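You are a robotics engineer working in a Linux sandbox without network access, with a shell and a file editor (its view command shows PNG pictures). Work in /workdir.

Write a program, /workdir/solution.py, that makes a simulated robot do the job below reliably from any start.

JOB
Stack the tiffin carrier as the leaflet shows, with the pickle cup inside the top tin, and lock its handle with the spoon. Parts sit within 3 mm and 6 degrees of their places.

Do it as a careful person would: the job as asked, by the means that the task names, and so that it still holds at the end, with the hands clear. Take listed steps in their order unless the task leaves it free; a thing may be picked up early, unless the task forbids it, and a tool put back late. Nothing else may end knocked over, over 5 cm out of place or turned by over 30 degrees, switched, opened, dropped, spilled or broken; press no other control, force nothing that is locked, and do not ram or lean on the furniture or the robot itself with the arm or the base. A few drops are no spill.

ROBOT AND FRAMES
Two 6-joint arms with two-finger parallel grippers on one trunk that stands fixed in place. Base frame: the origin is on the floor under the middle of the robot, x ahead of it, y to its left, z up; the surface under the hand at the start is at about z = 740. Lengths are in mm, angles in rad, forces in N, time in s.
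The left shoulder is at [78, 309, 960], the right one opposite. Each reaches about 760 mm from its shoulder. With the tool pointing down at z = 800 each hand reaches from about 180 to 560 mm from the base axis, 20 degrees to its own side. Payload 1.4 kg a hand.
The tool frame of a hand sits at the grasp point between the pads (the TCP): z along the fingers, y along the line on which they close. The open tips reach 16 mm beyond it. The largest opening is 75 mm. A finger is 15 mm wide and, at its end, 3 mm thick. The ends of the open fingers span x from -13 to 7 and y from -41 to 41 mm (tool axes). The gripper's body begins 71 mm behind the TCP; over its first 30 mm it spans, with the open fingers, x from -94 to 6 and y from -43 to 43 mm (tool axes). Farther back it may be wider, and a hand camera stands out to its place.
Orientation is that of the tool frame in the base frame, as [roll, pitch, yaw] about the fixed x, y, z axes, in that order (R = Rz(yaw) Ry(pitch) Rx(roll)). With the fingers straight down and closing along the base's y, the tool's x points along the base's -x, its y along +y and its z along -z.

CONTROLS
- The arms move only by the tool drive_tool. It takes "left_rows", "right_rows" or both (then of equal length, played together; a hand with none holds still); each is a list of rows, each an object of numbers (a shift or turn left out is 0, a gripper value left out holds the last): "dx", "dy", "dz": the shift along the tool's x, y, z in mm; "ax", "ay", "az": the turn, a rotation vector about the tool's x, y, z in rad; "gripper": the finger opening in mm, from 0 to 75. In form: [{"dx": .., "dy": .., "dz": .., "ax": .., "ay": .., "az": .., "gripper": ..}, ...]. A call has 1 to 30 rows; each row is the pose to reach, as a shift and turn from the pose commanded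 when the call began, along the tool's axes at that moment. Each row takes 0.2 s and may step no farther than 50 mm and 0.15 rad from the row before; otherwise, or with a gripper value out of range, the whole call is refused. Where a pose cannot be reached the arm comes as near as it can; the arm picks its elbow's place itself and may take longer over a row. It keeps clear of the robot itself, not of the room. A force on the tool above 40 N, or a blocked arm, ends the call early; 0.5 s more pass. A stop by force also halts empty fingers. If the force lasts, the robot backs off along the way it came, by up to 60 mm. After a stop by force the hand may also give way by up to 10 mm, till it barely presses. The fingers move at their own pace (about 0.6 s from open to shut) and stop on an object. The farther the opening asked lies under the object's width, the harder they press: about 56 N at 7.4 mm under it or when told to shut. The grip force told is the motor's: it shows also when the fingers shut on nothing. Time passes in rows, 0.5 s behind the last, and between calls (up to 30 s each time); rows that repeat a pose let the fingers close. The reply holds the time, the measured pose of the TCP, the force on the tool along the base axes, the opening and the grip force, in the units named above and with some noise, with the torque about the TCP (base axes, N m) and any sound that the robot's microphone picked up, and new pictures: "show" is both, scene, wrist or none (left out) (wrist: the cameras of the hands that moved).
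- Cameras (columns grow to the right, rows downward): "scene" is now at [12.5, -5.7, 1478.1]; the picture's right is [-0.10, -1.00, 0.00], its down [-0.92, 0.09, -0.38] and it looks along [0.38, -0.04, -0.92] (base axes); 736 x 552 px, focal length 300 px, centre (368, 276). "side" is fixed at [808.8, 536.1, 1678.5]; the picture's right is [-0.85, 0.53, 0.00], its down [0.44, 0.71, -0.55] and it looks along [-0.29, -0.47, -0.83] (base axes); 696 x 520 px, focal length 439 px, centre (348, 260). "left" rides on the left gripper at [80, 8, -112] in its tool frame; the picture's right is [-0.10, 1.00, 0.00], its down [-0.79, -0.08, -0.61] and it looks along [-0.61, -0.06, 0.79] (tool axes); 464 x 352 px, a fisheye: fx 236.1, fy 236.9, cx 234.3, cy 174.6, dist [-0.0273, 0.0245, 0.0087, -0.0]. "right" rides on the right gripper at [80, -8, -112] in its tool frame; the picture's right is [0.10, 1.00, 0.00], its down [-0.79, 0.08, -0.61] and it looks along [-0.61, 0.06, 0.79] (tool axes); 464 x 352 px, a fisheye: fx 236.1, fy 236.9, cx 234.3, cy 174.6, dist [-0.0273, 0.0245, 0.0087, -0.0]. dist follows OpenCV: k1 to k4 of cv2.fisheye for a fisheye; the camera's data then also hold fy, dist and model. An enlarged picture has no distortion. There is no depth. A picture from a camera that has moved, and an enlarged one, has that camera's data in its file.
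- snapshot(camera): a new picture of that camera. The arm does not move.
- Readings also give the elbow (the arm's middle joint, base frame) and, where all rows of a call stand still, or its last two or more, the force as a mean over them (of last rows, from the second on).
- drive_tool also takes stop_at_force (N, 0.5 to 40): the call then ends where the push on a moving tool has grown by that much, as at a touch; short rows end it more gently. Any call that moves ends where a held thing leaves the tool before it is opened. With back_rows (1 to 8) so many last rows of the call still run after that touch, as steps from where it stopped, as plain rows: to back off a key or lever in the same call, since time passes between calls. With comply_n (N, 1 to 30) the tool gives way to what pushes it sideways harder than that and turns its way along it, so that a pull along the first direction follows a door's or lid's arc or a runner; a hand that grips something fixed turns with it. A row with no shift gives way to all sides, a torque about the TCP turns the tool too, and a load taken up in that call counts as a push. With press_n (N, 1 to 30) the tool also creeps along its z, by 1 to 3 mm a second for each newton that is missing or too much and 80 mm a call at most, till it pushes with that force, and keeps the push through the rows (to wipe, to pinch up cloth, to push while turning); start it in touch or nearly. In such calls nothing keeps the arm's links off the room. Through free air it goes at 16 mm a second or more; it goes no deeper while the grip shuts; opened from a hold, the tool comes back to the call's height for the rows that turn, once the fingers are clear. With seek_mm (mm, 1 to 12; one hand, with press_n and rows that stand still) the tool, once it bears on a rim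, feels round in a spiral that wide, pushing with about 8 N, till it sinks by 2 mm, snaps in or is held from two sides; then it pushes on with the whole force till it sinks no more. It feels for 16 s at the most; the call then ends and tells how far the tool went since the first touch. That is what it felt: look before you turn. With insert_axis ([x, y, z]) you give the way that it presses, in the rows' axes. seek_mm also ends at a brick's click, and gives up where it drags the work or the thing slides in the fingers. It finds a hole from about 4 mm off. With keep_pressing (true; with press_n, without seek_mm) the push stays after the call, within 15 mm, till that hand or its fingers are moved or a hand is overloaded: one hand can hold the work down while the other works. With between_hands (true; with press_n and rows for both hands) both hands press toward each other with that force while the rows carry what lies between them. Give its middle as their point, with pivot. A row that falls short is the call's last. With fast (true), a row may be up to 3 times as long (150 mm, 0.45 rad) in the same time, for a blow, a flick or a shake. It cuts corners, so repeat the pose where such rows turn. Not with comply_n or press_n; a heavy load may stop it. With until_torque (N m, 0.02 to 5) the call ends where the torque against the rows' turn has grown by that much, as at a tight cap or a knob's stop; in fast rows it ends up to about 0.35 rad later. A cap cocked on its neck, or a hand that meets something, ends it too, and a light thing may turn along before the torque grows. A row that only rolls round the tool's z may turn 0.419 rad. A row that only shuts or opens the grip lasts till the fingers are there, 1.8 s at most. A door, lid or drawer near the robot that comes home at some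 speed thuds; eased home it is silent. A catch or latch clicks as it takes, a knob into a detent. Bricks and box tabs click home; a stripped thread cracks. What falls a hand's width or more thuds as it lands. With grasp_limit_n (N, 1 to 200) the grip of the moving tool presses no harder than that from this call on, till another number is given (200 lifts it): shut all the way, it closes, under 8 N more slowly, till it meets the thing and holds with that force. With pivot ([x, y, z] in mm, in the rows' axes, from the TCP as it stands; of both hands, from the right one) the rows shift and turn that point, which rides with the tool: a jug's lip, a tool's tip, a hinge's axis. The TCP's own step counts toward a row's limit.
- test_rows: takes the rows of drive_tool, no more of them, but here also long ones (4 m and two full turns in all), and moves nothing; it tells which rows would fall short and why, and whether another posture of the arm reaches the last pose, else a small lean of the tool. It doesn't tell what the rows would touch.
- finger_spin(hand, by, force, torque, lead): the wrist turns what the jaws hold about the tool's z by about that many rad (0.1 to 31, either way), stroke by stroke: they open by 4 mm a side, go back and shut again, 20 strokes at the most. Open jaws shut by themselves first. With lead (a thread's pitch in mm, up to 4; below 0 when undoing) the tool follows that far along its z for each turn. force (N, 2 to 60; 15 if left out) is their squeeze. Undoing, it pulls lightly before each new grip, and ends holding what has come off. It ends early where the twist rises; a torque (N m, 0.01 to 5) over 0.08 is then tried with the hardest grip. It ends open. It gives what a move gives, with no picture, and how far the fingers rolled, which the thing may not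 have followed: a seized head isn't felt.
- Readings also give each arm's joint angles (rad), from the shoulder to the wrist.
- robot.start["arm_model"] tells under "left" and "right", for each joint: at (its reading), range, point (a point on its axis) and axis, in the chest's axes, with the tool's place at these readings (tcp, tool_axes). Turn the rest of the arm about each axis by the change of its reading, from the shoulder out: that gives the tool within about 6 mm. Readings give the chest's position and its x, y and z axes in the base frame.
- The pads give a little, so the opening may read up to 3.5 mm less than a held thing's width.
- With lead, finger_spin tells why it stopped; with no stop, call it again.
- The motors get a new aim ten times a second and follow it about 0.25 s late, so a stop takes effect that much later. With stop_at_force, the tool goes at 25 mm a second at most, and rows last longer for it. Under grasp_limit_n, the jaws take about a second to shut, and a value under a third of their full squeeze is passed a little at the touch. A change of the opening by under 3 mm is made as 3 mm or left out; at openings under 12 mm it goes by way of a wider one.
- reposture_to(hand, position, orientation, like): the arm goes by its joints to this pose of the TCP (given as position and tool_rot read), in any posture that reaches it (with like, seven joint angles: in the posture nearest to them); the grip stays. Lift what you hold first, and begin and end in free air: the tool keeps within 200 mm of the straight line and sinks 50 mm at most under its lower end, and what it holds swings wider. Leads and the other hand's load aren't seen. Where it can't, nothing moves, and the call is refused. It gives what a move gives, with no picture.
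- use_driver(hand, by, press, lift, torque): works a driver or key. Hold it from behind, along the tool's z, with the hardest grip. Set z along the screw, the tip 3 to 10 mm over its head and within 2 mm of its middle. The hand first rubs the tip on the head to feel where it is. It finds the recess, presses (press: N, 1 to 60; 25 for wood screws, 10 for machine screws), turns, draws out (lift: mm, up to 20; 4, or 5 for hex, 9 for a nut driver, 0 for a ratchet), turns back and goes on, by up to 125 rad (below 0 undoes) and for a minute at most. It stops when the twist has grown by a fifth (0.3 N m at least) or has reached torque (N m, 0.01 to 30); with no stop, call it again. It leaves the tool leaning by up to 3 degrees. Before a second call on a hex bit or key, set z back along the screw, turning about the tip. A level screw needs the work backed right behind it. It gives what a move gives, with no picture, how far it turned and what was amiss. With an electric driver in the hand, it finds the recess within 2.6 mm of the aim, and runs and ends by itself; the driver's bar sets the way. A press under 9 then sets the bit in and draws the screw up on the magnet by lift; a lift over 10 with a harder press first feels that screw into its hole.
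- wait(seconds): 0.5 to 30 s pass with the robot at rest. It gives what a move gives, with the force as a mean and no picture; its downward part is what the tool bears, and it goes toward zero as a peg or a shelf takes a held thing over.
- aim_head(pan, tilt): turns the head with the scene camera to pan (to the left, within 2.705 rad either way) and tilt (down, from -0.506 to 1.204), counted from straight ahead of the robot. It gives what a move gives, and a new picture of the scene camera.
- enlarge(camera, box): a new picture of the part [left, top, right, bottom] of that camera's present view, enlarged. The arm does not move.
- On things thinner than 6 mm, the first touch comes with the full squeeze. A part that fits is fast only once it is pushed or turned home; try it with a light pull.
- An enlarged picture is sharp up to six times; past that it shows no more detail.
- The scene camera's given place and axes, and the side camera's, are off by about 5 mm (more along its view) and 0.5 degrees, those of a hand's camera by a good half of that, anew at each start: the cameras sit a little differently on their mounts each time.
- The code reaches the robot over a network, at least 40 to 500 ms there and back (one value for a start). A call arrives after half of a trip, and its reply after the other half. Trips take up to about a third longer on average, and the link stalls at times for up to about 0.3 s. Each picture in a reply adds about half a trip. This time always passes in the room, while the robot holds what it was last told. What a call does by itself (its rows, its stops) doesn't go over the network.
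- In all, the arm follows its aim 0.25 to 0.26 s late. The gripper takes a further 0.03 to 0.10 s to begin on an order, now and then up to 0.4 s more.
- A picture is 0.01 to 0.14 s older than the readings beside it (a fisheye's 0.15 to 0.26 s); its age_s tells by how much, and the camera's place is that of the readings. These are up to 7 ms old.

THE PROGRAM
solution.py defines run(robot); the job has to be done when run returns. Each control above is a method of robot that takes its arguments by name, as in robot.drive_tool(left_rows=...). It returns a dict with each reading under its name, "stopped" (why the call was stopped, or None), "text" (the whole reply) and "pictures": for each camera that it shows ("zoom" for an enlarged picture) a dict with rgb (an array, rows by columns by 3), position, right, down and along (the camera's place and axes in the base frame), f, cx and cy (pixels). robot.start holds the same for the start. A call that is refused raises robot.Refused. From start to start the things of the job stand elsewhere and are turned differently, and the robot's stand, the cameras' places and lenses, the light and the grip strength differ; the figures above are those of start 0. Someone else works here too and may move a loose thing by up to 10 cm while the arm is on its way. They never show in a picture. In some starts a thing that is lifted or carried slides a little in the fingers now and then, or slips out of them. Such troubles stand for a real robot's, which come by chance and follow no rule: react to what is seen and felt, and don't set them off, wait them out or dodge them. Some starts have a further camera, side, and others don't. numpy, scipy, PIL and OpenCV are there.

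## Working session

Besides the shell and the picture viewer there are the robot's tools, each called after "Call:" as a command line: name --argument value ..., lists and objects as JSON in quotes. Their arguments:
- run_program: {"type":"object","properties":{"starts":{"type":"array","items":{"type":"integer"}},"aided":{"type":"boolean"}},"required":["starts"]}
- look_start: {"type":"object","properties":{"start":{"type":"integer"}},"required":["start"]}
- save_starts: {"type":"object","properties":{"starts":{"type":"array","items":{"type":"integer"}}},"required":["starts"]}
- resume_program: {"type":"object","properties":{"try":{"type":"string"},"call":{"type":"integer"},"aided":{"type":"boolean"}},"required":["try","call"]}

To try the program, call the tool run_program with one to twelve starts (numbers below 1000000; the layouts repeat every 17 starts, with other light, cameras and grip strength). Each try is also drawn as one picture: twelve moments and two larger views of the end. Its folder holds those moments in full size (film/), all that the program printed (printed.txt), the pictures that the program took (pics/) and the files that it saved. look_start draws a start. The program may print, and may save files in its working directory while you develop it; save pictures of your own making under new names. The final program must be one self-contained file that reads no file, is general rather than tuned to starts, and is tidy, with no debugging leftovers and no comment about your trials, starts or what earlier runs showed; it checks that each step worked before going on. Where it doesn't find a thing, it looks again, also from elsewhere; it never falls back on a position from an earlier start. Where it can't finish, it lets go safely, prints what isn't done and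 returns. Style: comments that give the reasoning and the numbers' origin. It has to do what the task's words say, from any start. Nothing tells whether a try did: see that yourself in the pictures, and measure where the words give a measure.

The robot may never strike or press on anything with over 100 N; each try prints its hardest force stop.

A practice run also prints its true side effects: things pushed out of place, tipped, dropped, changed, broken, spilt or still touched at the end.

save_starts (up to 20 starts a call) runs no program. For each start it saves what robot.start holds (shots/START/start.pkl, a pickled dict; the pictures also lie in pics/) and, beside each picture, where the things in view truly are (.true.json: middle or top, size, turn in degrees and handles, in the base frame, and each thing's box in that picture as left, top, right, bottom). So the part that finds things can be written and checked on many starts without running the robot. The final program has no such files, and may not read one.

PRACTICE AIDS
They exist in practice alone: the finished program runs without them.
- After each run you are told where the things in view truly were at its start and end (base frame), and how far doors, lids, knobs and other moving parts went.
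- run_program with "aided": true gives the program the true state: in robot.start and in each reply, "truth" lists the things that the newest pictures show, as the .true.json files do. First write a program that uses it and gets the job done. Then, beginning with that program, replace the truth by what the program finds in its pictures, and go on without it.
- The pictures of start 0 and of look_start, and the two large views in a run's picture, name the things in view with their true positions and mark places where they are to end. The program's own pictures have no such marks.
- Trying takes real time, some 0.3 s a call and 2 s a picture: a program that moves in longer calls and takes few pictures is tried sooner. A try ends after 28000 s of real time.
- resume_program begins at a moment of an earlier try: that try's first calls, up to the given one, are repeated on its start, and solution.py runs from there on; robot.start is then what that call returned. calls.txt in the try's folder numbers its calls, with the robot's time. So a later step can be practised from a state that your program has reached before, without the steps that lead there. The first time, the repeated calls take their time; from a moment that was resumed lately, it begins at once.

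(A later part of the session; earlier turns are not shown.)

```bash
cd /workdir && cat src/50_bench.py
```

```text
# ------------------------------------------------------------------- bench
# The leaflet's steps, each with the height of the seated part's foot over the table.

LAYERS = [("tin", 5.0), ("lid", 35.3), ("tin", 51.4), ("lid", 81.7), ("tin", 97.8),
          ("cup", 102.5), ("lid", 128.1), ("handle", 148.1)]
# The spoon lies on the windows' sills; the leaflet shows its shank centred on the stack.
SPOON_SEAT = pose((20, 0, SILL + SHANK_RADIUS))
PLATE = corners((35, 0, 850), (128, 445, 0))  # hides the table's near edge from the head


def hanging(pitch):
    """From its seat, the spoon with its bowl sunk till the first window's top holds it."""
    corner = np.array([POST_X - 1.5, 0, SILL + WINDOW]) - SPOON_SEAT[:3, 3]
    return pose(corner, rot(pitch * Y)) @ pose((-corner[0], 0, -SHANK_RADIUS))


class Part:
    def __init__(self, kind, place):
        self.kind, self.place = kind, place

    @property
    def body(self):
        return apply(self.place, part_body(self.kind))

    def distance(self, place):
        return norm(self.place[:2, 3] - place[:2, 3])


class Bench:
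    """What is known of the table: where the parts are, and what the arms must keep off."""

    def __init__(self, rig):
        self.rig = rig
        self.frame, self.loose = None, []
        self.layers = []  # the seated parts, in the frame's axes
        self.plan = Plan(rig.overview())
        self.table = self.plan.table_bounds()
        if self.table is None:
            raise Setback("the table isn't in view")
        # Walls may stand just beyond the table's edges.
        _, far, right, left = self.table
        self.fixtures = ROBOT + [block(far + 30, 2000, -2000, 2000, 0, 2000),
                                 block(-500, 2000, -2000, right - 40, 0, 2000),
                                 block(-500, 2000, left + 40, 2000, 0, 2000)]
        self.rest = []  # the spoon's rest, taken to be under the spoon where that is first seen

    @property
    def stack(self):
        return [Part(part.kind, self.frame.place @ part.place) for part in self.layers]

    def solids(self, without=None):
        """Obstacles: everything but one part."""
        parts = [part for part in [self.frame, *self.stack, *self.loose]
                 if part not in (None, without)]
        rest = [] if without and without.kind == "spoon" else self.rest
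        return self.fixtures + rest + [solid for part in parts
                                       for solid in part_solids(part.kind, part.place)]

    def stack_body(self, layers):
        """In the frame's axes, what so many layers hide of it; its posts stand outside them."""
        tops = [z + HEIGHT[kind] for kind, z in LAYERS[:layers] if kind in ("tin", "lid")]
        return [drum(RADIUS["tin"] + 0.5, 8, max(tops))] if tops else []

    def hiders(self, part):
        """In the part's axes, the bodies of the stack that may stand in front of it."""
        if part is self.frame:
            return self.stack_body(len(self.layers))
        if part.kind != "spoon" or part.place[2, 3] < TABLE + 100:
            return []
        bodies = [corners((x, 0, 165), (2, 7.5, 12)) for x in (-POST_X, POST_X)]
        bodies += [corners((0, 0, 190), (10, 33, 5)), corners((0, -28, 172), (10, 5, 19))]  # arch
        return [apply(inv(part.place) @ self.frame.place, body) for body in bodies]

    def tin_round(self, part):
        """The stacked tin in which this lid or cup has its foot, or None."""
        return next((tin for tin in self.stack if tin.kind == "tin" and part.kind in ROUND
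                     and tin.distance(part.place) < 40
                     and 0 < part.place[2, 3] - tin.place[2, 3] < HEIGHT["tin"]), None)

    def model(self, part):
        """In a tin, a part shows other edges than against the table."""
        return part.kind + " in tin" * bool(self.tin_round(part))

    def examine(self, kind, guess, span=22, spread=STANDING, turn=None, riders=(), camera="scene"):
        """A close look at what may be a part."""
        view = self.rig.enlarged(camera, Part(kind, guess).body, span + 14)
        turn = turn or (90 * DEG if kind in ("tin", "frame") else 8 * DEG)
        if kind == "spoon" and guess[2, 3] < TABLE + 30:  # is there wood under it?
            beside = corners((-5, 0, -8), (25, 11, 0))
            _, g, b = np.median(sample(view.rgb, view.project(apply(guess, beside))), axis=0)
            if g < 1.25 * b:
                guess = standing(kind, guess, view.eye, lying=OFF_REST)
        fit = locate(self.model(Part(kind, guess)), guess, view, span, spread, turn, riders,
                     [PLATE] if camera == "scene" else [])
        if kind in ("tin", "lid"):  # their rims are alike, so the colour inside has to agree
            inside = view.project(apply(fit.place, ring(35, HEIGHT[kind], 0)[:, :3]))
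            if (np.median(sample(view.layers, inside)[:, TEAL]) > 8) != (kind == "lid"):
                return Fit(guess)
        return fit

    def first_survey(self):
        """Finds the parts and tall things, and corrects the head camera's pose by them.

        The frame's posts show its tilt, and the parts' feet its height.
        """
        self.find_frame(UNLEVELLED)
        self.find_loose(UNLEVELLED)
        eye = self.rig.head[:3, 3]
        fix = pose(eye, turn_onto(self.frame.place[:3, 2], Z)) @ pose(-eye)
        feet = [(fix @ part.place)[2, 3] for part in [self.frame, *self.loose]
                if part.kind in ("frame", "tin", "lid")]
        fix = shifted(fix, Z * (TABLE - np.median(feet)))
        self.rig.head = self.plan.view.place = fix @ self.rig.head
        for part in [self.frame, *self.loose]:
            part.place = standing(part.kind, fix @ part.place, self.rig.head[:3, 3])
        for near, _, right, left in self.plan.tall_things(self.table):
            self.fixtures.append(block(near, 2000, right, left, TABLE, TABLE + 280))

    def find_loose(self, spread=STANDING):
        """Looks over the table; a part that lies where it was known to isn't examined anew."""
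        self.plan = Plan(self.rig.overview())
        known, self.loose = self.loose, []
        wanted = [kind for kind, _ in LAYERS[len(self.layers):]] + ["spoon"]
        guesses = {kind: self.plan.candidates(kind, wanted.count(kind) + 3)
                   for kind in ("lid", "tin", "handle", "cup", "spoon") if kind in wanted}
        self.loose = [part for part in known
                      if any(part.distance(guess) < 9 for guess in guesses.get(part.kind, ()))]
        for kind in guesses:
            for guess in guesses[kind]:
                if (len(self.parts_of(kind)) < wanted.count(kind)
                        and not self.behind_stack(guess)
                        and all(part.distance(guess) > 30 for part in self.loose)):
                    fit = self.examine(kind, guess, spread=spread)
                    if convincing(kind, fit):
                        self.loose.append(Part(kind, fit.place))
        self.note_rest()

    def find_under(self, hand, kind):
        """Looks for a part on the table under a hand's camera."""
        x, y, _ = eye = self.rig.camera(hand)[:3, 3]
        plan = Plan(self.rig.enlarged(hand, corners((x + 70, y, TABLE), (110, 330, 0)), 0))
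        for guess in plan.candidates(kind, 3):
            fit = self.examine(kind, guess, spread=FREE, camera=hand)
            if convincing(kind, fit) and self.frame.distance(fit.place) > 60:
                self.loose.append(Part(kind, standing(kind, fit.place, eye)))
                break
        self.note_rest()

    def behind_stack(self, place):
        view = self.plan.view
        bodies = self.stack_body(len(self.layers)) + [drum(RADIUS["frame"], 0, 8)]
        return view.covered(view.project(place[None, :3, 3]),
                            [apply(self.frame.place, body) for body in bodies])[0]

    def note_rest(self):
        for spoon in self.parts_of("spoon"):
            self.rest = self.rest or [Solid(spoon.place, (-5, 0, -9), (50, 20, 12))]

    def parts_of(self, kind):
        return [part for part in self.loose if part.kind == kind]

    def forget(self, part):
        self.loose = [other for other in self.loose if other is not part]

    def find_frame(self, spread=UPRIGHT):
        """Finds the frame; of its two like poses, that whose y points away from the head."""
        riders = self.stack_body(len(self.layers) + 1) if self.frame else []
        best = self.frame and self.examine("frame", self.frame.place, 20, spread, 30 * DEG, riders)
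        if not best or best.share < 0.62:
            # It is new to us or has been moved: whatever tops it shows where to look.
            self.plan = Plan(self.rig.overview())
            tops = [("frame", 0.0)] + [layer for layer in LAYERS[:len(self.layers) + 1]
                                       if layer[0] in ("tin", "lid")]
            for kind, lift in tops[-2:] if self.frame else tops[:1]:
                for guess in self.plan.candidates(kind, 5, lift):
                    if not best or best.share < 0.8:
                        fit = self.examine("frame", shifted(guess, -Z * lift), 22, spread,
                                           riders=riders)
                        best = fit if not best or fit.seen > best.seen else best
        if not best or not best.good:
            raise Setback("the frame isn't in view")
        place = matched("frame", best.place, self.facing_head(best.place[:3, 3]))
        self.frame = self.frame or Part("frame", place)
        self.frame.place = place

    def facing_head(self, spot):
        x, y, _ = spot - self.rig.head[:3, 3]
        return level(spot, np.arctan2(y, x) - np.pi / 2)

    def seat(self):
        """Where the next layer belongs. A tin has some play, and its lid and cup go by it."""
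        kind, z = LAYERS[len(self.layers)]
        tins = [part.place[:3, 3] * [1, 1, 0] for part in self.layers if part.kind == "tin"]
        play = tins[-1] * {"lid": 1, "cup": 0.5}.get(kind, 0) if tins else 0 * Z
        return self.frame.place @ pose(play + Z * z)

    def next_layer(self):
        """The next layer's part if it is on the stack, well seated or not; else None."""
        kind, seat = LAYERS[len(self.layers)][0], self.seat()
        span, spread = (32, spreads(50, 1, 1, 1)) if kind == "cup" else (15, FREE)
        for lift in (0,) if kind == "cup" else (0, 22):
            fit = self.examine(kind, shifted(seat, Z * lift), span, spread, 20 * DEG)
            if (fit.share > 0.6 and self.frame.distance(fit.place) < span
                    and fit.place[2, 3] > seat[2, 3] - 8):
                return Part(kind, matched(kind, fit.place, seat))
        return None

    def accept(self, part):
        """Counts the next layer's part as stacked if it is well within 3 mm and 6 degrees."""
        seat = self.seat()
        shift, turn = offset(seat, part.place)
        # Distance is what the camera judges worst, so the place is taken at the seat's height.
        place = standing(part.kind, part.place, self.rig.head[:3, 3], seat[2, 3])
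        # Only the cup is free to stand off centre; what is down and level is held by its seat.
        seated = (norm(offset(seat, place)[0]) < (2.0 if part.kind == "cup" else 3.8)
                  and shift[2] < (3.2 if part.kind == "handle" else 2.5)
                  and norm(turn[:2]) < (3 if part.kind == "handle" else 1.6) * DEG)
        if seated:
            self.layers.append(Part(part.kind, inv(self.frame.place) @ place))
        return seated

    def cup_has_slid(self):
        """If the cup is on top, looks whether it is still in place; if not, it is next again."""
        if not self.layers or self.layers[-1].kind != "cup":
            return False
        self.layers.pop()
        cup = self.next_layer()
        return not (cup and self.accept(cup))

    def spoon_seat(self):
        return self.frame.place @ SPOON_SEAT

    def spoon_in_posts(self):
        """The spoon if it is in a post's window, home or not; else None."""
        seat, best = self.spoon_seat(), Fit(None)
        # Through one window only, it hangs over the handle's end, and may tip the handle too.
        lies = [(seat @ pose(short * X), spreads(50, 0.3, 0.3, 5, roll=8)) for short in (3, 27)]
        lies += [(seat @ hanging(pitch * DEG) @ pose(short * X), spreads(50, 2, 3, 5, roll=8))
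                 for pitch in (17, 26) for short in (45, 68)]
        view = self.rig.enlarged("scene", np.vstack([Part("spoon", g).body for g, _ in lies]), 15)
        # It comes to rest on one of its shank's twelve flats, most often with the bowl upward.
        for rolls in ((-15, 0, 15), (-45, 45), (-75, 75)):
            for (guess, spread), roll in itertools.product(lies, rolls):
                bodies = [apply(guess, body) for body in self.hiders(Part("spoon", guess))]
                guess = guess @ pose(0 * X, rot(roll * DEG * X))
                fit = locate("spoon", guess, view, 18, spread, 10 * DEG, bodies=bodies)
                guess = guess @ pose((inv(guess) @ fit.place)[0, 3] * X)  # slid through the window
                fit = refine(fit.place, [("spoon", view, bodies)], spread, (1.6, 1.0, 0.8), guess)
                best = fit if fit.seen > best.seen and fit.place[2, 2] > 0 else best
            if best.share > 0.8:
                break
        return Part("spoon", best.place) if convincing("spoon", best) else None

    def free_spots(self, part, keep_off):
        """Places of bare table with room for the part, 190 mm or more from keep_off."""
        room = norm(part_body(part.kind)[:, :2]).max() + 22
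        free = self.plan.free_radius()
        return [np.array([x, y, TABLE])
                for i, x in list(enumerate(Plan.XS))[::8] for j, y in list(enumerate(Plan.YS))[::8]
                if 250 < x < 620 and abs(y) < 640 and norm(keep_off[:2, 3] - (x, y)) > 190
                and (free[i, j] > room or part.distance(pose((x, y, 0))) < 17)]


def convincing(kind, fit):
    return fit.share > (0.55 if kind == "spoon" else 0.68) and fit.seen > 0.45


def standing(kind, place, eye, floor=TABLE, lying=None):
    """The pose slid along the line of sight till the part stands level on a floor."""
    if lying is None:
        lying = np.eye(4) if kind != "spoon" else ON_REST if place[2, 3] > TABLE + 10 else OFF_REST
    rim = Z * HEIGHT[kind] * (kind in RADIUS)
    middle = apply(place, rim[None])[0]
    middle += (middle - eye) * (floor + lying[2, 3] - place[2, 3]) / (middle - eye)[2]
    return level((*middle[:2], floor), yaw_of(place)) @ lying


def matched(kind, place, other):
    """Of the poses that look alike by the part's symmetry, the one turned most like other."""
    turn = wrap(yaw_of(other) - yaw_of(place))
    return spun(place, turn if kind in ROUND else np.round(turn / np.pi) * np.pi)
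```

```bash
cd /workdir && sed -n 276,322p src/60_job.py && cat src/40_arm.py
```

```text
    def close_on(self, move, squeeze=200):
        """Comes down on the part by the hand's camera, and grips it."""
        arm, part, grasp = self.arms[move.hand], move.part, move.grasp
        self.tried.append((part.kind, move.hand, grasp.family))
        first, over, around = part.place @ grasp.tool @ grasp.way_in
        arm.travel(first, self.bench.solids(), grasp.opening)
        self.bench.forget(part)  # whatever happens now, it will have to be looked for anew
        landmark = part.kind == "cup" and self.bench.tin_round(part) or part
        self.sight_part(arm, landmark, 36)
        if arm.meets_body(shifted(around, -3 * X)):
            # The robot keeps off its plate by the readings, so plan round where they put it.
            plate = ROBOT[0]
            gap = clearance(arm.hand, around[None], gripper_balls(grasp.opening), [plate])[0]
            self.bench.fixtures.append(Solid(plate.place, X * min(gap, 20), plate.half))
            raise Setback("the robot's plate is in the way")
        for stop, slack in ((over, 2.0), (around, 1.2)):
            for _ in range(4):
                arm.glide(stop, slack=slack, loose=0 * Z)
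                self.sight_part(arm, landmark, 10)
                if apart(arm.tool, stop) < 1.3 * slack:
                    break
            if apart(arm.tool, stop) > 3 * slack:
                raise Setback(f"the fingers don't get round the {part.kind}")
        arm.grip(0, grasp_limit_n=squeeze)
        if not grasp.width / 2 < arm.opening < grasp.width + 4:
            arm.grip(grasp.opening)
            raise Setback(f"the fingers missed the {part.kind}")
        arm.load = Load(part.kind, grasp, part.place, arm.reading_for(around))
        # What the tool was off its mark stays, save along the line on which the fingers close.
        arm.load.in_hand = shifted(arm.load.in_hand, (inv(arm.tool) @ around)[:3, 3] * [1, 0, 1])
        return arm

    def guide(self, arm, goal, stops, stacking):
        """Brings the load through its stops, looking and correcting at each.

        Returns the goal, which goes with the frame if that is nudged on the way.
        """
        load, frame = arm.load, self.bench.frame
        stood = frame.place
        # What counts is the end that goes in first, across the way that it goes.
        spoon = load.kind == "spoon"
        lead, way = pose(-100 * X * spoon), goal[:3, 0] if spoon else Z
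        for index, (shift, slack) in enumerate(stops):
            stop = inv(stood) @ shifted(goal, shift)
            for _ in range(4):
                arm.glide(frame.place @ stop @ inv(load.in_hand), 7, slack * (1 - 0.35 * spoon), way)
                self.watch(arm, False, stacking)


# ------------------------------------------------------------------- robot


class Setback(Exception):
    """A step didn't go as planned; the job looks again and tries anew."""


class Load:
    """A part in a hand: its kind, its grasp, its pose in tool axes, and how to get rid of it."""

    def __init__(self, kind, grasp, origin, reading):
        self.kind, self.grasp = kind, grasp
        self.in_hand = inv(grasp.tool)
        self.origin = origin  # where it was taken; None once it had better stay where it is
        self.origin_reading = reading
        self.way_out = None  # a tool pose to back out to, where it can't simply be lifted


class Arm:
    """One arm: turns poses into rows, and lands where it should in spite of joint friction.

    A pose has three forms: the aim that is commanded, the reading of the motors, and where
    the tool truly is by the last picture.
    """

    # Friction makes each joint trail its aim by about this dead band, and move in small
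    # jumps. Aims that swing through the band and die away centre the joints, to about 0.5 mm
    # at the tool. The elbow swings against the shoulder, so the tool itself barely stirs.
    DEAD_BAND = np.array([3.5, 9, 7, 4, 4, 4]) / 1000
    SWINGS = np.outer([2.6, -2.2, 1.85, -1.55, 1.3, -1.1, 0.9, -0.75, 0],
                      DEAD_BAND * [1, 1, -1, 1, 1, 1])
    STIFFNESS = np.array([80, 80, 80, 10, 10, 10]) * 1000.0  # N mm per rad, from force and give

    def __init__(self, rig, hand):
        self.rig, self.hand, self.load = rig, hand, None
        self.aim, self.aim_is_sure = self.reading, True
        self.sag = np.zeros(6)  # aim less reading, by joint, with the friction centred
        self.shift, self.skew = np.zeros(3), np.zeros(3)  # true pose less reading
        self.mount = inv(self.reading) @ camera_place(rig.lenses[hand])

    @property
    def reading(self):
        reply = self.rig.reply
        return pose(reply[self.hand + "_position"],
                    Rotation.from_euler("xyz", reply[self.hand + "_tool_rot"]).as_matrix())

    @property
    def tool(self):
        return pose(self.reading[:3, 3] + self.shift, rot(self.skew) @ self.reading[:3, :3])

    @property
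    def opening(self):
        return self.rig.reply[self.hand + "_opening"]

    @property
    def force(self):
        return np.array(self.rig.reply[self.hand + "_wrist_force"])

    def seen_at(self, tool):
        """Takes this as the true pose, if the readings can be that far off; tells if so."""
        shift, skew = offset(self.reading, tool)
        credible = norm(shift[:2]) < 45 and abs(shift[2]) < 33 and norm(skew) < 14 * DEG
        if credible:
            self.shift, self.skew = shift, skew
        return credible

    def reading_for(self, tool, share=1.0):
        return pose(tool[:3, 3] - share * self.shift, rot(-share * self.skew) @ tool[:3, :3])

    def bodies(self, fingers_only=False):
        bodies = [apply(self.tool, body) for body in gripper_bodies(self.opening, fingers_only)]
        return bodies if fingers_only else bodies + link_bodies(self.hand, self.reading)

    def rows_for(self, aims):
        return [dict(zip(("dx", "dy", "dz", "ax", "ay", "az"),
                         np.r_[step[:3, 3], rotvec(step[:3, :3])].tolist()))
                for step in inv(self.aim) @ aims]

    def play(self, aims, opening=None, **options):
        """Runs through aims, a row each; returns why it ended early, or None."""
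        for first in range(0, len(aims), 30):
            batch = np.array(aims[first:first + 30])
            rows = self.rows_for(batch)
            if opening is not None:
                rows[0]["gripper"] = float(opening)
            reply = self.rig.robot.drive_tool(**{self.hand + "_rows": rows}, **options)
            start, self.aim, self.rig.reply = self.aim, batch[-1], reply
            if reply["stopped"] or "out of reach" in reply["text"]:
                self.aim, self.aim_is_sure = self.reading, False
                # A stop resets the aim; where the robot shuns itself, it stays where it got to.
                short = re.search(r"row (\d+): the arm would meet.*?short by ([\d.]+)", reply["text"])
                if short and not reply["stopped"]:
                    before, row = [start, *batch][int(short[1]) - 1:][:2]
                    length = max(norm(offset(before, row)[0]), float(short[2]), 0.1)
                    self.aim = between(row, before, float(short[2]) / length)
                return reply["stopped"] or "out of reach"
        return None

    def meets_body(self, tool):
        """Whether the robot would stop short of this pose to keep clear of itself."""
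        rows = self.rows_for(self.aims_at(joints_for(self.hand, self.reading_for(tool))))
        return "robot's body" in self.rig.robot.test_rows(**{self.hand + "_rows": rows})["text"]

    def aims_at(self, joints):
        return tools_at(self.hand, np.clip(joints + self.sag, JOINT_LOW, JOINT_HIGH))

    def follow(self, readings, stride, **options):
        """Moves so that the readings follow a chain; returns why it ended early, or None."""
        joints = joints_for(self.hand, np.array([self.reading, *readings]))
        # Each joint is led by its dead band, or the tool would swerve as they set off in turn.
        rates = np.diff(joints, axis=0) * len(readings)
        aims = self.aims_at(joints[1:] + 0.9 * self.DEAD_BAND * np.clip(rates / 0.004, -1, 1))
        rows = paced(np.array([self.aim, *aims]), stride)
        return self.play(rows + rows[-1:], **options)  # the last row lets it arrive

    def insist(self, stopped):
        if stopped:
            raise Setback(f"the {self.hand} arm was stopped: {stopped}")

    def glide(self, tool, stride=10, slack=np.inf, loose=Z):
        """A straight move of the true tool, then settling till it reads within slack."""
        goal = self.reading_for(tool)
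        if apart(self.reading, goal) > 3 or slack == np.inf:
            self.insist(self.follow([between(self.reading, goal, share)
                                     for share in np.linspace(0.08, 1, 12)], stride))
        joints = joints_for(self.hand, goal)
        for _ in range(3):
            if apart(self.reading, goal, loose) < slack:
                break
            self.insist(self.play(self.aims_at(joints + self.SWINGS)))
            # The limit keeps the aim from creeping on and on where the tool bears on something.
            self.sag = np.clip(self.sag + 0.5 * (joints - joints_for(self.hand, self.reading)),
                               -0.022, 0.022)

    def press_down(self, force):
        """Bears down with this force, and lets up again.

        Each joint's aim is set ahead by as much as the force bends it, so nothing pushes sideways.
        """
        joints = joints_for(self.hand, self.reading)
        heights = tools_at(self.hand, joints + 1e-4 * np.eye(7, 6))[:, 2, 3]
        give = (heights[6] - heights[:6]) / 1e-4 / self.STIFFNESS
        eased, asked = self.aim, 0.0

        def ramp(to):
            levels = np.linspace(asked, to, int(abs(to - asked) / 2.5) + 2)[1:]
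            return tools_at(self.hand,
                            joints_for(self.hand, eased) + np.outer([*levels, to, to, to], give))

        for _ in range(4):
            missing = force - self.force[2]
            if missing < 1.5 or asked > 1.3 * force or self.play(ramp(asked + 0.8 * missing)):
                break
            asked += 0.8 * missing
        self.insist(self.play(paced(np.array([self.aim, eased]), 6) + [eased] * 2))

    def rise_to(self, height):
        """Goes straight up. After a stop the aim is uncertain, so it is set anew in free air."""
        self.glide(shifted(self.tool, Z * max(height - self.tool[2, 3], 0)))
        if not self.aim_is_sure:
            aim, reply = self.aims_at(joints_for(self.hand, self.reading))[0], self.rig.reply
            self.rig.reply = self.rig.robot.reposture_to(
                hand=self.hand, position=aim[:3, 3].tolist(),
                orientation=Rotation.from_matrix(aim[:3, :3]).as_euler("xyz").tolist(),
                like=reply[self.hand + "_joint angles"])
            self.aim, self.aim_is_sure = aim, True

    def travel(self, tool, solids, opening=None):
        """A long move round the obstacles. The error seen at its start fades on the way."""
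        if opening and abs(opening - self.opening) > 3:
            self.grip(opening)  # the robot keeps clear of itself by the opening it sets out with
        width, load = self.opening, self.load
        balls = laden_balls(width, load.kind, load.in_hand) if load else gripper_balls(width)
        chain = route(self.hand, self.tool, tool, balls, solids)
        if chain is None:
            raise Setback(f"no free way for the {self.hand} arm")
        along = effort(chain)
        shares = np.clip(1 - along / max(along[-1], 400), 0, 1)
        readings = [self.reading_for(*pair) for pair in zip(chain, shares)]
        self.shift, self.skew = self.shift * shares[-1], self.skew * shares[-1]
        self.sag *= 0.5  # much of it belongs to the posture that is left behind
        self.insist(self.follow(readings, 25 if load else 40))

    def grip(self, opening, **options):
        self.play([self.aim] * 3, opening, **options)

    def measure_mount(self):
        """Finds where the hand's camera sits, by the open fingertips; tells if it did."""
        view = self.rig.enlarged(self.hand, apply(self.tool, corners((0, 0, -10), (5, 55, 26))), 6)
        fit = locate("fingers", self.tool, view, 14, spreads(10, 10, 0.2, 0.2), turn=0)
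        if fit.share > 0.6:
            self.mount = inv(fit.place) @ view.place
        return fit.share > 0.9


class Rig:
    """The robot: its arms, its last readings, and enlarged views from its cameras."""

    def __init__(self, robot):
        self.robot, self.reply = robot, robot.start
        self.lenses = {name: robot.snapshot(camera=name)["pictures"][name]
                       for name in ("scene", *ARM_FOOT)}
        self.arms = {hand: Arm(self, hand) for hand in ARM_FOOT}
        self.head = camera_place(self.lenses["scene"])

    def overview(self):
        return View(self.robot.snapshot(camera="scene")["pictures"]["scene"], self.head)

    def camera(self, name):
        return self.head if name == "scene" else self.arms[name].tool @ self.arms[name].mount

    def enlarged(self, name, points, margin):
        """A view that holds the points with margin mm round them."""
        lens = self.lenses[name]
        local = apply(inv(self.camera(name)), points)
        local = (local[:, None] + margin * np.array([X, -X, Y, -Y])).reshape(-1, 3)
        if name == "scene":
            offsets = local[:, :2] / local[:, 2:]
        else:  # the fisheye's radius grows with the angle, to within a percent
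            offsets = unit(local[:, :2]) * np.arctan2(norm(local[:, :2]), local[:, 2])[:, None]
        pixels = offsets * lens["f"] + [lens["cx"], lens["cy"]]
        size = np.array(lens["rgb"].shape[1::-1])
        # Undone, the fisheye's outermost columns would swamp the rest of the picture.
        border = np.array([0 if name == "scene" else 30, 0])
        low = np.clip(pixels.min(axis=0), border, size - border - 40)
        high = np.clip(pixels.max(axis=0), low + 40, size - border)
        reply = self.robot.enlarge(camera=name, box=np.r_[low, high].tolist())
        return View(reply["pictures"]["zoom"], self.camera(name))
```

```bash
cd /workdir && cat dev/hooks.py && cat tools/lg.sh && ls tools exp && ls runs/039_start35 && cat runs/039_start35/printed.txt | tail -30
```

```text
# DEV HOOKS
import pickle, time, traceback, sys, builtins, base64
np.set_printoptions(precision=1, suppress=True, linewidth=200)
LOG = []; STATES = {}; _logf = []
def log(*a):
    if not _logf: _logf.append(open('log.txt', 'w'))
    builtins.print(*a, file=_logf[0], flush=True)
def print(*a, **k):
    log(Proxy.n, *a); builtins.print(Proxy.n, *[str(x)[:110] for x in a])
class Proxy:
    n = 0; t = 0.0; last = None; F = np.zeros(3); truth = {}
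    def __init__(s, r): s.r = r; s.start = r.start; s.Refused = r.Refused
    def __getattr__(s, k):
        f = getattr(s.r, k)
        def g(**a):
            out = f(**a); Proxy.n += 1; Proxy.last = out
            if out.get('time'): Proxy.t = out['time']
            if k == 'reposture_to': log('   reposture', Proxy.n, np.array(a['position']), out[a['hand'] + '_position'], out['stopped'])
            if k == 'drive_tool':
                h = 'left' if 'left_rows' in a else 'right'
                Proxy.F = np.array(out[h + '_wrist_force'])
                odd = [l for l in out['text'].split('\n') if 'out of reach' in l or not l.startswith(('left', 'right', 'chest', 'head', 'time', 'stops so far'))]
                if out['stopped'] or odd: log('   !!', Proxy.n, out['stopped'], odd)
                if norm(Proxy.F) > 12: log('   force', Proxy.n, Proxy.F, out[h + '_position'])
            return out
        return g
NAMES = {'tiffin frame': 'frame', 'tiffin tin': 'tin', 'tin lid': 'lid', 'pickle cup': 'cup', 'carrying handle': 'handle', 'locking spoon': 'spoon'}
def true_of(kind, place):
    kind = kind.split()[0]
    T = [t for t in (Proxy.last or {}).get('truth') or [] if NAMES.get(t['name']) == kind]
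    if not T: return ''
    t = min(T, key=lambda t: norm(np.array(t['centre']) - place[:3, 3] - Z * HEIGHT[kind] / 2))
    return 'T %d %d %.0f y%d t%d' % (*t['centre'][:2], t['centre'][2] - t['size'][2] / 2 * (kind != 'spoon'), t['yaw'], t['tilt'])
def note(who, kind, guess, view, fit, a=(), k={}):
    LOG.append(dict(n=getattr(view, 'n', Proxy.n), who=who, kind=kind, guess=guess, cam=view.place, a=a, k=k, fit=fit.place, share=fit.share, truth=(Proxy.last or {}).get('truth')))
    d, r = offset(guess, fit.place)
    log(' %3d %-10s %-6s %.2f/%.2f %s t%.1f y%.0f d%s r%s F%s %s' % (Proxy.n, who, kind, fit.share, fit.seen, fit.place[:3, 3], tilt_of(fit.place) / DEG, yaw_of(fit.place) / DEG, d, r / DEG, np.rint(Proxy.F).astype(int), true_of(kind, fit.place)))
_locate = locate
def locate(kind, guess, view, span, spread=FREE, turn=8 * DEG, riders=(), bodies=()):
    fit = _locate(kind, guess, view, span, spread, turn, riders, bodies)
    note(sys._getframe(1).f_code.co_name, kind, guess, view, fit, (span, spread, turn), dict(riders=riders, bodies=bodies))
    return fit
_triangulate = triangulate
def triangulate(place, sights, span, spread):
    fit = _triangulate(place, sights, span, spread)
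    note('stereo', 'spoon', place, sights[1][1], fit, (span, spread), dict(bodies=sights[1][2]))
    if JOB:
        P = inv(JOB[0].bench.spoon_seat()) @ fit.place
        log('       tip', apply(P, -100 * X[None])[0], 'bowl', apply(P, BOWL * X[None])[0], 'rot', rotvec(P[:3, :3]) / DEG, 'shown %.0f' % shank_shown(fit.place[None], *sights[1][1:])[0])
    return fit
JOB = []
def after(cls, name, f):
    o = getattr(cls, name)
    def g(*a, **k):
        r = o(*a, **k); f(r, *a, **k); return r
    setattr(cls, name, g)
def before(cls, name, f):
    o = getattr(cls, name)
    def g(*a, **k):
        f(*a, **k); return o(*a, **k)
    setattr(cls, name, g)
SUMMARY = []
before(Job, "achieve", lambda s, *a: JOB.insert(0, s))
def _take(s, m, *a, **k):
    SUMMARY.append('%s@%d' % (m.part.kind[:3], Proxy.n))
    log('TAKE', Proxy.n, 't=%.0f' % Proxy.t, m.part.kind, m.hand, m.part.place[:3, 3], '->', m.goal[:3, 3], 'lean %.0f cost %.1f' % (m.grasp.family[1] / DEG, m.cost), np.array(m.grasp.family[0]))
before(Job, 'close_on', _take)
after(Rig, 'enlarged', lambda r, *a, **k: setattr(r, 'n', Proxy.n))
after(Arm, 'grip', lambda r, s, o, **k: log('   grip', Proxy.n, o, '->', s.opening, 'shift', s.shift, 'skew', s.skew / DEG, 'sag', s.sag * 1000, 'F', Proxy.F))
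after(Arm, 'seen_at', lambda r, s, t: LOG.append(dict(n=Proxy.n, who='seen', hand=s.hand, reading=s.reading, tool=t, load=s.load and s.load.kind)))
after(Job, 'sight_load', lambda r, s, arm: log('     in hand off', *[v * k for v, k in zip(offset(inv(arm.load.grasp.tool), arm.load.in_hand), (1, 1 / DEG))]))
before(Bench, 'accept', lambda s, p: log('SEATED?', Proxy.n, len(s.layers), p.kind, *[v * k for v, k in zip(offset(s.seat(), p.place), (1, 1 / DEG))]))
after(Bench, 'accept', lambda r, s, p: (SUMMARY.append('ok' if r else 'NO'), log('   ->', r)))
def freeze(o, memo):
    if isinstance(o, (Plan, Proxy)): return None
    if isinstance(o, dict): return {k: (('shape', v.shape) if k == 'rgb' else freeze(v, memo)) for k, v in o.items() if k not in ('pictures', 'truth')}
    if isinstance(o, list): return [freeze(v, memo) for v in o]
    if type(o).__name__ in globals() and hasattr(o, '__dict__'):
        if id(o) not in memo:
            memo[id(o)] = d = {'__c': type(o).__name__}; d.update(freeze(o.__dict__, memo))
        return memo[id(o)]
    return o
def thaw(o, memo):
    if isinstance(o, list): return [thaw(v, memo) for v in o]
    if not isinstance(o, dict): return o
    if '__c' not in o: return {k: (np.zeros(v[1], np.uint8) if k == 'rgb' else thaw(v, memo)) for k, v in o.items()}
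    if id(o) not in memo:
        c = globals()[o['__c']]; memo[id(o)] = x = c.__new__(c); x.__dict__.update({k: thaw(v, memo) for k, v in o.items() if k != '__c'})
    return memo[id(o)]
for _n in ('add_layer', 'lock'):
    if hasattr(Job, _n): before(Job, _n, lambda s, *a: STATES.__setitem__(Proxy.n, pickle.dumps(freeze(s, {}))))
def revive(robot, blob, n):
    job = thaw(pickle.loads(base64.b64decode(blob)), {}); job.rig.robot = robot; Proxy.n = n
    job.bench.plan = Plan(job.rig.overview()); return job
_run = run
def run(robot):
    try: _run(Proxy(robot))
    except Exception: builtins.print(traceback.format_exc()[-700:]); log(traceback.format_exc())
    pickle.dump(LOG, open('log.pkl', 'wb')); pickle.dump(STATES, open('states.pkl', 'wb'))
    builtins.print(' '.join(SUMMARY), 'cpu %.0f' % time.process_time())
#!/bin/bash
# lg.sh RUN n0 n1 : compact log lines
python3 - "$@" <<'P'
import sys,re,glob
f=glob.glob('/workdir/runs/%s*'%sys.argv[1]);f=min(f,key=len)+'/log.txt';a,b=int(sys.argv[2]),int(sys.argv[3]);n=0
for l in open(f):
    m=re.match(r'\s*(?:TAKE|grip|SEATED\?|!!|force)?\s*(\d+) ',l)
    if m: n=int(m.group(1))
    if a<=n<=b: print(re.sub(r'\.(?=[ \]])','',re.sub(r' +',' ',l.rstrip())).replace('[ ','[').replace(' ]',']').replace('-0 ','0 ').replace('-0]','0]')[:190])
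P
exp:
base.py
e1.py
e10.py
e2.py
e20.py
e21.py
e22.py
e23.py
e24.py
e25.py
e26.py
e27.py
e3.py
e4.py
e5.py
e6.py
e7.py
e8.py
e9.py
peek.py
res.py

tools:
bias.py
cal.pkl
jumps.py
kin0.py
lg.sh
lib.py
m1.py
m2.py
m3.py
mkcal.py
mont.py
plan_all.sh
refit.py
regress.py
resume.py
show.py
spoons.pkl
state.py
sub.py
t_cand.py
t_cup.py
t_cup2.py
t_fit.py
t_fit2.py
t_lidtin.py
t_links.py
t_plan.py
t_posts.py
t_probe.py
t_r2.py
t_rows.py
t_seat.py
t_site.py
t_sp2.py
t_sp3.py
t_spoon.py
t_stereo.py
t_wit.py
truth.py
v.py
calls.txt
film
film.png
log.pkl
log.txt
pics
printed.txt
solution.py
states.pkl
76 Trying again: the fingers don't get round the frame
638 Trying again: the spoon isn't where it was
703 The handle is locked, but the spoon's bowl isn't level.
han@25 fra@53 fra@82 tin@115 ok lid@161 ok tin@201 ok lid@243 ok tin@283 ok cup@319 ok lid@363 ok han@412 ok spo@457 spo@537 spo@594 spo@629 spo@642 spo@674 cpu 106
```

```bash
cd /workdir && for r in 8 34 35 36 37 38 40 41 43 46 47 49; do echo "== $r"; cat runs/039_start$r/printed.txt | cut -c1-260; done
```

```text
== 8
95 Trying again: the fingers don't get round the frame
lid@42 fra@78 fra@105 tin@135 ok lid@191 ok tin@231 ok lid@287 ok tin@328 ok cup@369 ok lid@412 ok han@454 ok spo@522 spo@592 spo@644 spo@685 cpu 109
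== 34
92 Trying again: the tin isn't where it was
339 Trying again: the fingers don't get round the tin
han@25 fra@56 tin@89 tin@99 ok lid@151 ok tin@189 tin@228 ok lid@267 ok tin@312 tin@346 ok cup@390 NO cup@436 ok lid@478 ok han@524 ok spo@570 spo@632 spo@695 cpu 114
== 35
76 Trying again: the fingers don't get round the frame
638 Trying again: the spoon isn't where it was
703 The handle is locked, but the spoon's bowl isn't level.
han@25 fra@53 fra@82 tin@115 ok lid@161 ok tin@201 ok lid@243 ok tin@283 ok cup@319 ok lid@363 ok han@412 ok spo@457 spo@537 spo@594 spo@629 spo@642 spo@674 cpu 106
== 36
54 Trying again: the frame isn't where it was
557 Trying again: the spoon doesn't line up with its place
lid@26 fra@51 fra@61 tin@94 ok lid@139 ok tin@176 ok lid@215 ok tin@255 ok cup@289 NO cup@338 ok lid@365 ok han@410 ok spo@454 spo@515 spo@564 cpu 80
== 37
han@25 fra@54 tin@87 ok lid@129 ok tin@170 ok lid@216 ok tin@259 ok cup@307 ok lid@348 ok han@386 ok spo@429 spo@494 spo@560 cpu 80
== 38
han@22 fra@57 tin@90 ok lid@135 ok tin@174 ok lid@217 ok tin@252 ok cup@286 NO cup@321 ok lid@352 ok han@393 ok spo@438 spo@500 spo@562 cpu 86
== 40
117 Trying again: the tin isn't where it was
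han@39 fra@72 tin@109 tin@128 ok lid@169 ok tin@210 ok lid@253 ok tin@296 ok cup@338 NO cup@373 ok lid@410 ok han@459 ok spo@524 spo@594 cpu 97
== 41
56 Trying again: the frame isn't where it was
63 Trying again: the frame isn't where it was
han@22 fra@53 fra@61 fra@68 tin@105 ok lid@144 ok tin@183 ok lid@222 ok tin@261 ok cup@305 ok lid@336 ok han@377 ok spo@419 spo@488 spo@533 cpu 80
== 43
lid@22 fra@50 tin@79 ok lid@117 ok tin@154 ok lid@185 ok tin@222 ok cup@262 ok lid@290 ok han@333 ok spo@377 spo@445 spo@512 cpu 71
== 46
fra@27 tin@68 ok lid@115 ok tin@154 ok lid@195 ok tin@232 ok cup@272 ok lid@309 ok han@351 ok spo@398 spo@465 spo@516 cpu 78
== 47
113 Trying again: the tin isn't where it was
han@42 fra@74 tin@111 tin@124 ok lid@166 ok tin@210 ok lid@254 ok tin@295 ok cup@330 NO cup@363 ok lid@405 ok han@446 ok spo@497 spo@560 spo@604 cpu 94
== 49
466 Trying again: the spoon isn't seen in the hand
han@24 fra@53 tin@92 ok lid@140 ok tin@186 ok lid@225 ok tin@265 ok cup@305 ok lid@340 ok han@384 ok spo@432 spo@482 spo@555 spo@629 cpu 93
```

```bash
cd /workdir && tools/lg.sh 039_start35 53 112 | cut -c1-170
```

```text
TAKE 53 t=87 frame left [473 56.7 740.1] -> [370 0 740] lean 30 cost 0.8 90
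 grip 54 24 -> 24.2 shift [0 0 0] skew [0 0 0] sag [0 0 0 0 0 0] F [0.2 -1.3 -0.7]
 56 sight_part frame 0.85/0.85 [484.9 39.3 754.1] t4.6 y-165 d[11.8 -17.4 14] r[-2.2 -4.2 -3.7] F[1 1 0] T 471 62 740 y19 t0
 59 sight_part frame 0.85/0.85 [473 55.4 741.4] t0.1 y-161 d[-0.1 -1.4 1.3] r[-0.1 -0.1 0] F[0 1 2] T 471 62 740 y19 t0
 64 sight_part frame 0.74/0.74 [472.5 57.3 742] t0.5 y-161 d[-0.5 0.6 1.8] r[0.2 0.4 0.3] F[-2 2 0] T 471 62 740 y19 t0
 66 sight_part frame 0.72/0.72 [473.6 56.2 739] t0.7 y-166 d[0.6 -0.5 -1.2] r[-0.6 -0.4 -4.5] F[0 0 0] T 471 62 740 y19 t0
 71 sight_part frame 0.73/0.73 [473.7 57.6 740.8] t0.5 y-157 d[0.7 0.9 0.7] r[0.4 0.3 4.5] F[-1 1 0] T 471 62 740 y19 t0
 76 sight_part frame 0.72/0.72 [472.9 56.7 739.5] t0.4 y-166 d[-0.1 0 -0.6] r[-0.3 -0.3 -4.4] F[1 0 0] T 471 62 740 y19 t0
76 Trying again: the fingers don't get round the frame
 79 examine frame 0.80/0.41 [473 56.7 740.2] t0.1 y-161 d[-0.1 0 0.1] r[0 0 0] F[0 2 0] T 471 62 740 y19 t0
 80 examine tin 0.34/0.34 [458.6 57.8 729.8] t8.0 y-163 d[-14.4 1.1 -15.5] r[7.9 1.7 -1.7] F[0 2 0] T 563 -114 740 y-89 t0
 81 examine tin 0.04/0.04 [459.5 56.1 765.6] t1.7 y-161 d[-13.5 -0.6 -1.7] r[1.7 -0.6 0.1] F[0 2 0] T 563 -114 740 y-89 t0
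TAKE 82 t=152 frame left [473 56.7 740.2] -> [370 0 740] lean 20 cost 1.3 90
 84 sight_part frame 0.83/0.83 [482.1 36.1 750.4] t4.2 y-165 d[9.2 -20.6 10.2] r[-2.7 -3.4 -3.7] F[-3 2 -2] T 471 62 740 y19 t0
 89 sight_part frame 0.84/0.84 [474.1 57.3 741.9] t0.1 y-161 d[1.1 0.5 1.7] r[0.1 -0.2 0.2] F[2 -1 1] T 471 62 740 y19 t0
 91 sight_part frame 0.84/0.84 [472.8 56.6 739.9] t0.2 y-161 d[-0.2 -0.1 -0.4] r[0 0.1 -0.1] F[-1 0 0] T 471 62 740 y19 t0
 95 sight_part frame 0.74/0.74 [473.3 56.5 741.2] t0.2 y-161 d[0.3 -0.2 0.9] r[-0.2 0 0] F[-2 0 0] T 471 62 740 y19 t0
 grip 96 0 -> 2.6 shift [1.5 5.2 -6.9] skew [2.7 3.5 3.7] sag [-1.6 -4.5 -1.2 -0.7 1 1.1] F [-0.6 -0.6 -0.4]
 98 sight_load frame 0.77/0.66 [464.2 61 780.1] t1.9 y-162 d[0 -0.3 0.4] r[0.3 0.2 -0.3] F[-2 2 -4] T 465 65 780 y19 t2
 in hand off [0.3 -0.1 -0.4] [0.2 0.3 0.3]
 100 sight_load frame 0.80/0.69 [367.4 -4.2 785.5] t0.6 y-91 d[0.4 0.1 -0.7] r[0.3 -0.5 -0.1] F[1 0 -1] T 369 10 782 y92 t2
 in hand off [0.2 0 0.4] [-0.1 -0.1 0.4]
 101 watch frame 0.82/0.71 [367.8 7.3 783.8] t2.0 y-86 d[0.3 11.5 -1.7] r[2 1.3 5.4] F[1 0 -1] T 369 10 782 y92 t2
 105 watch frame 0.91/0.64 [365.5 -0.5 749.8] t0.7 y-93 d[-0.7 -0.6 -1.8] r[0 0 -2.4] F[1 -1 -2] T 365 4 748 y87 t1
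 107 watch frame 0.97/0.71 [367.5 -1.7 754.1] t0.4 y-92 d[0 -1.3 -0.4] r[-0.1 -0.1 -0.4] F[-2 4 -3] T 366 3 754 y89 t0
 grip 109 24 -> 23.8 shift [5.7 5.2 -6.5] skew [2.1 1.4 2.9] sag [-0.1 -10.3 -3.2 0 9.1 -1.8] F [-0.5 0.2 0.3]
 112 examine frame 0.94/0.73 [369.2 -1.6 740] t0.2 y-91 d[-0.8 -1.6 0] r[0 0.2 0.3] F[2 1 2] T 368 3 740 y90 t0
```

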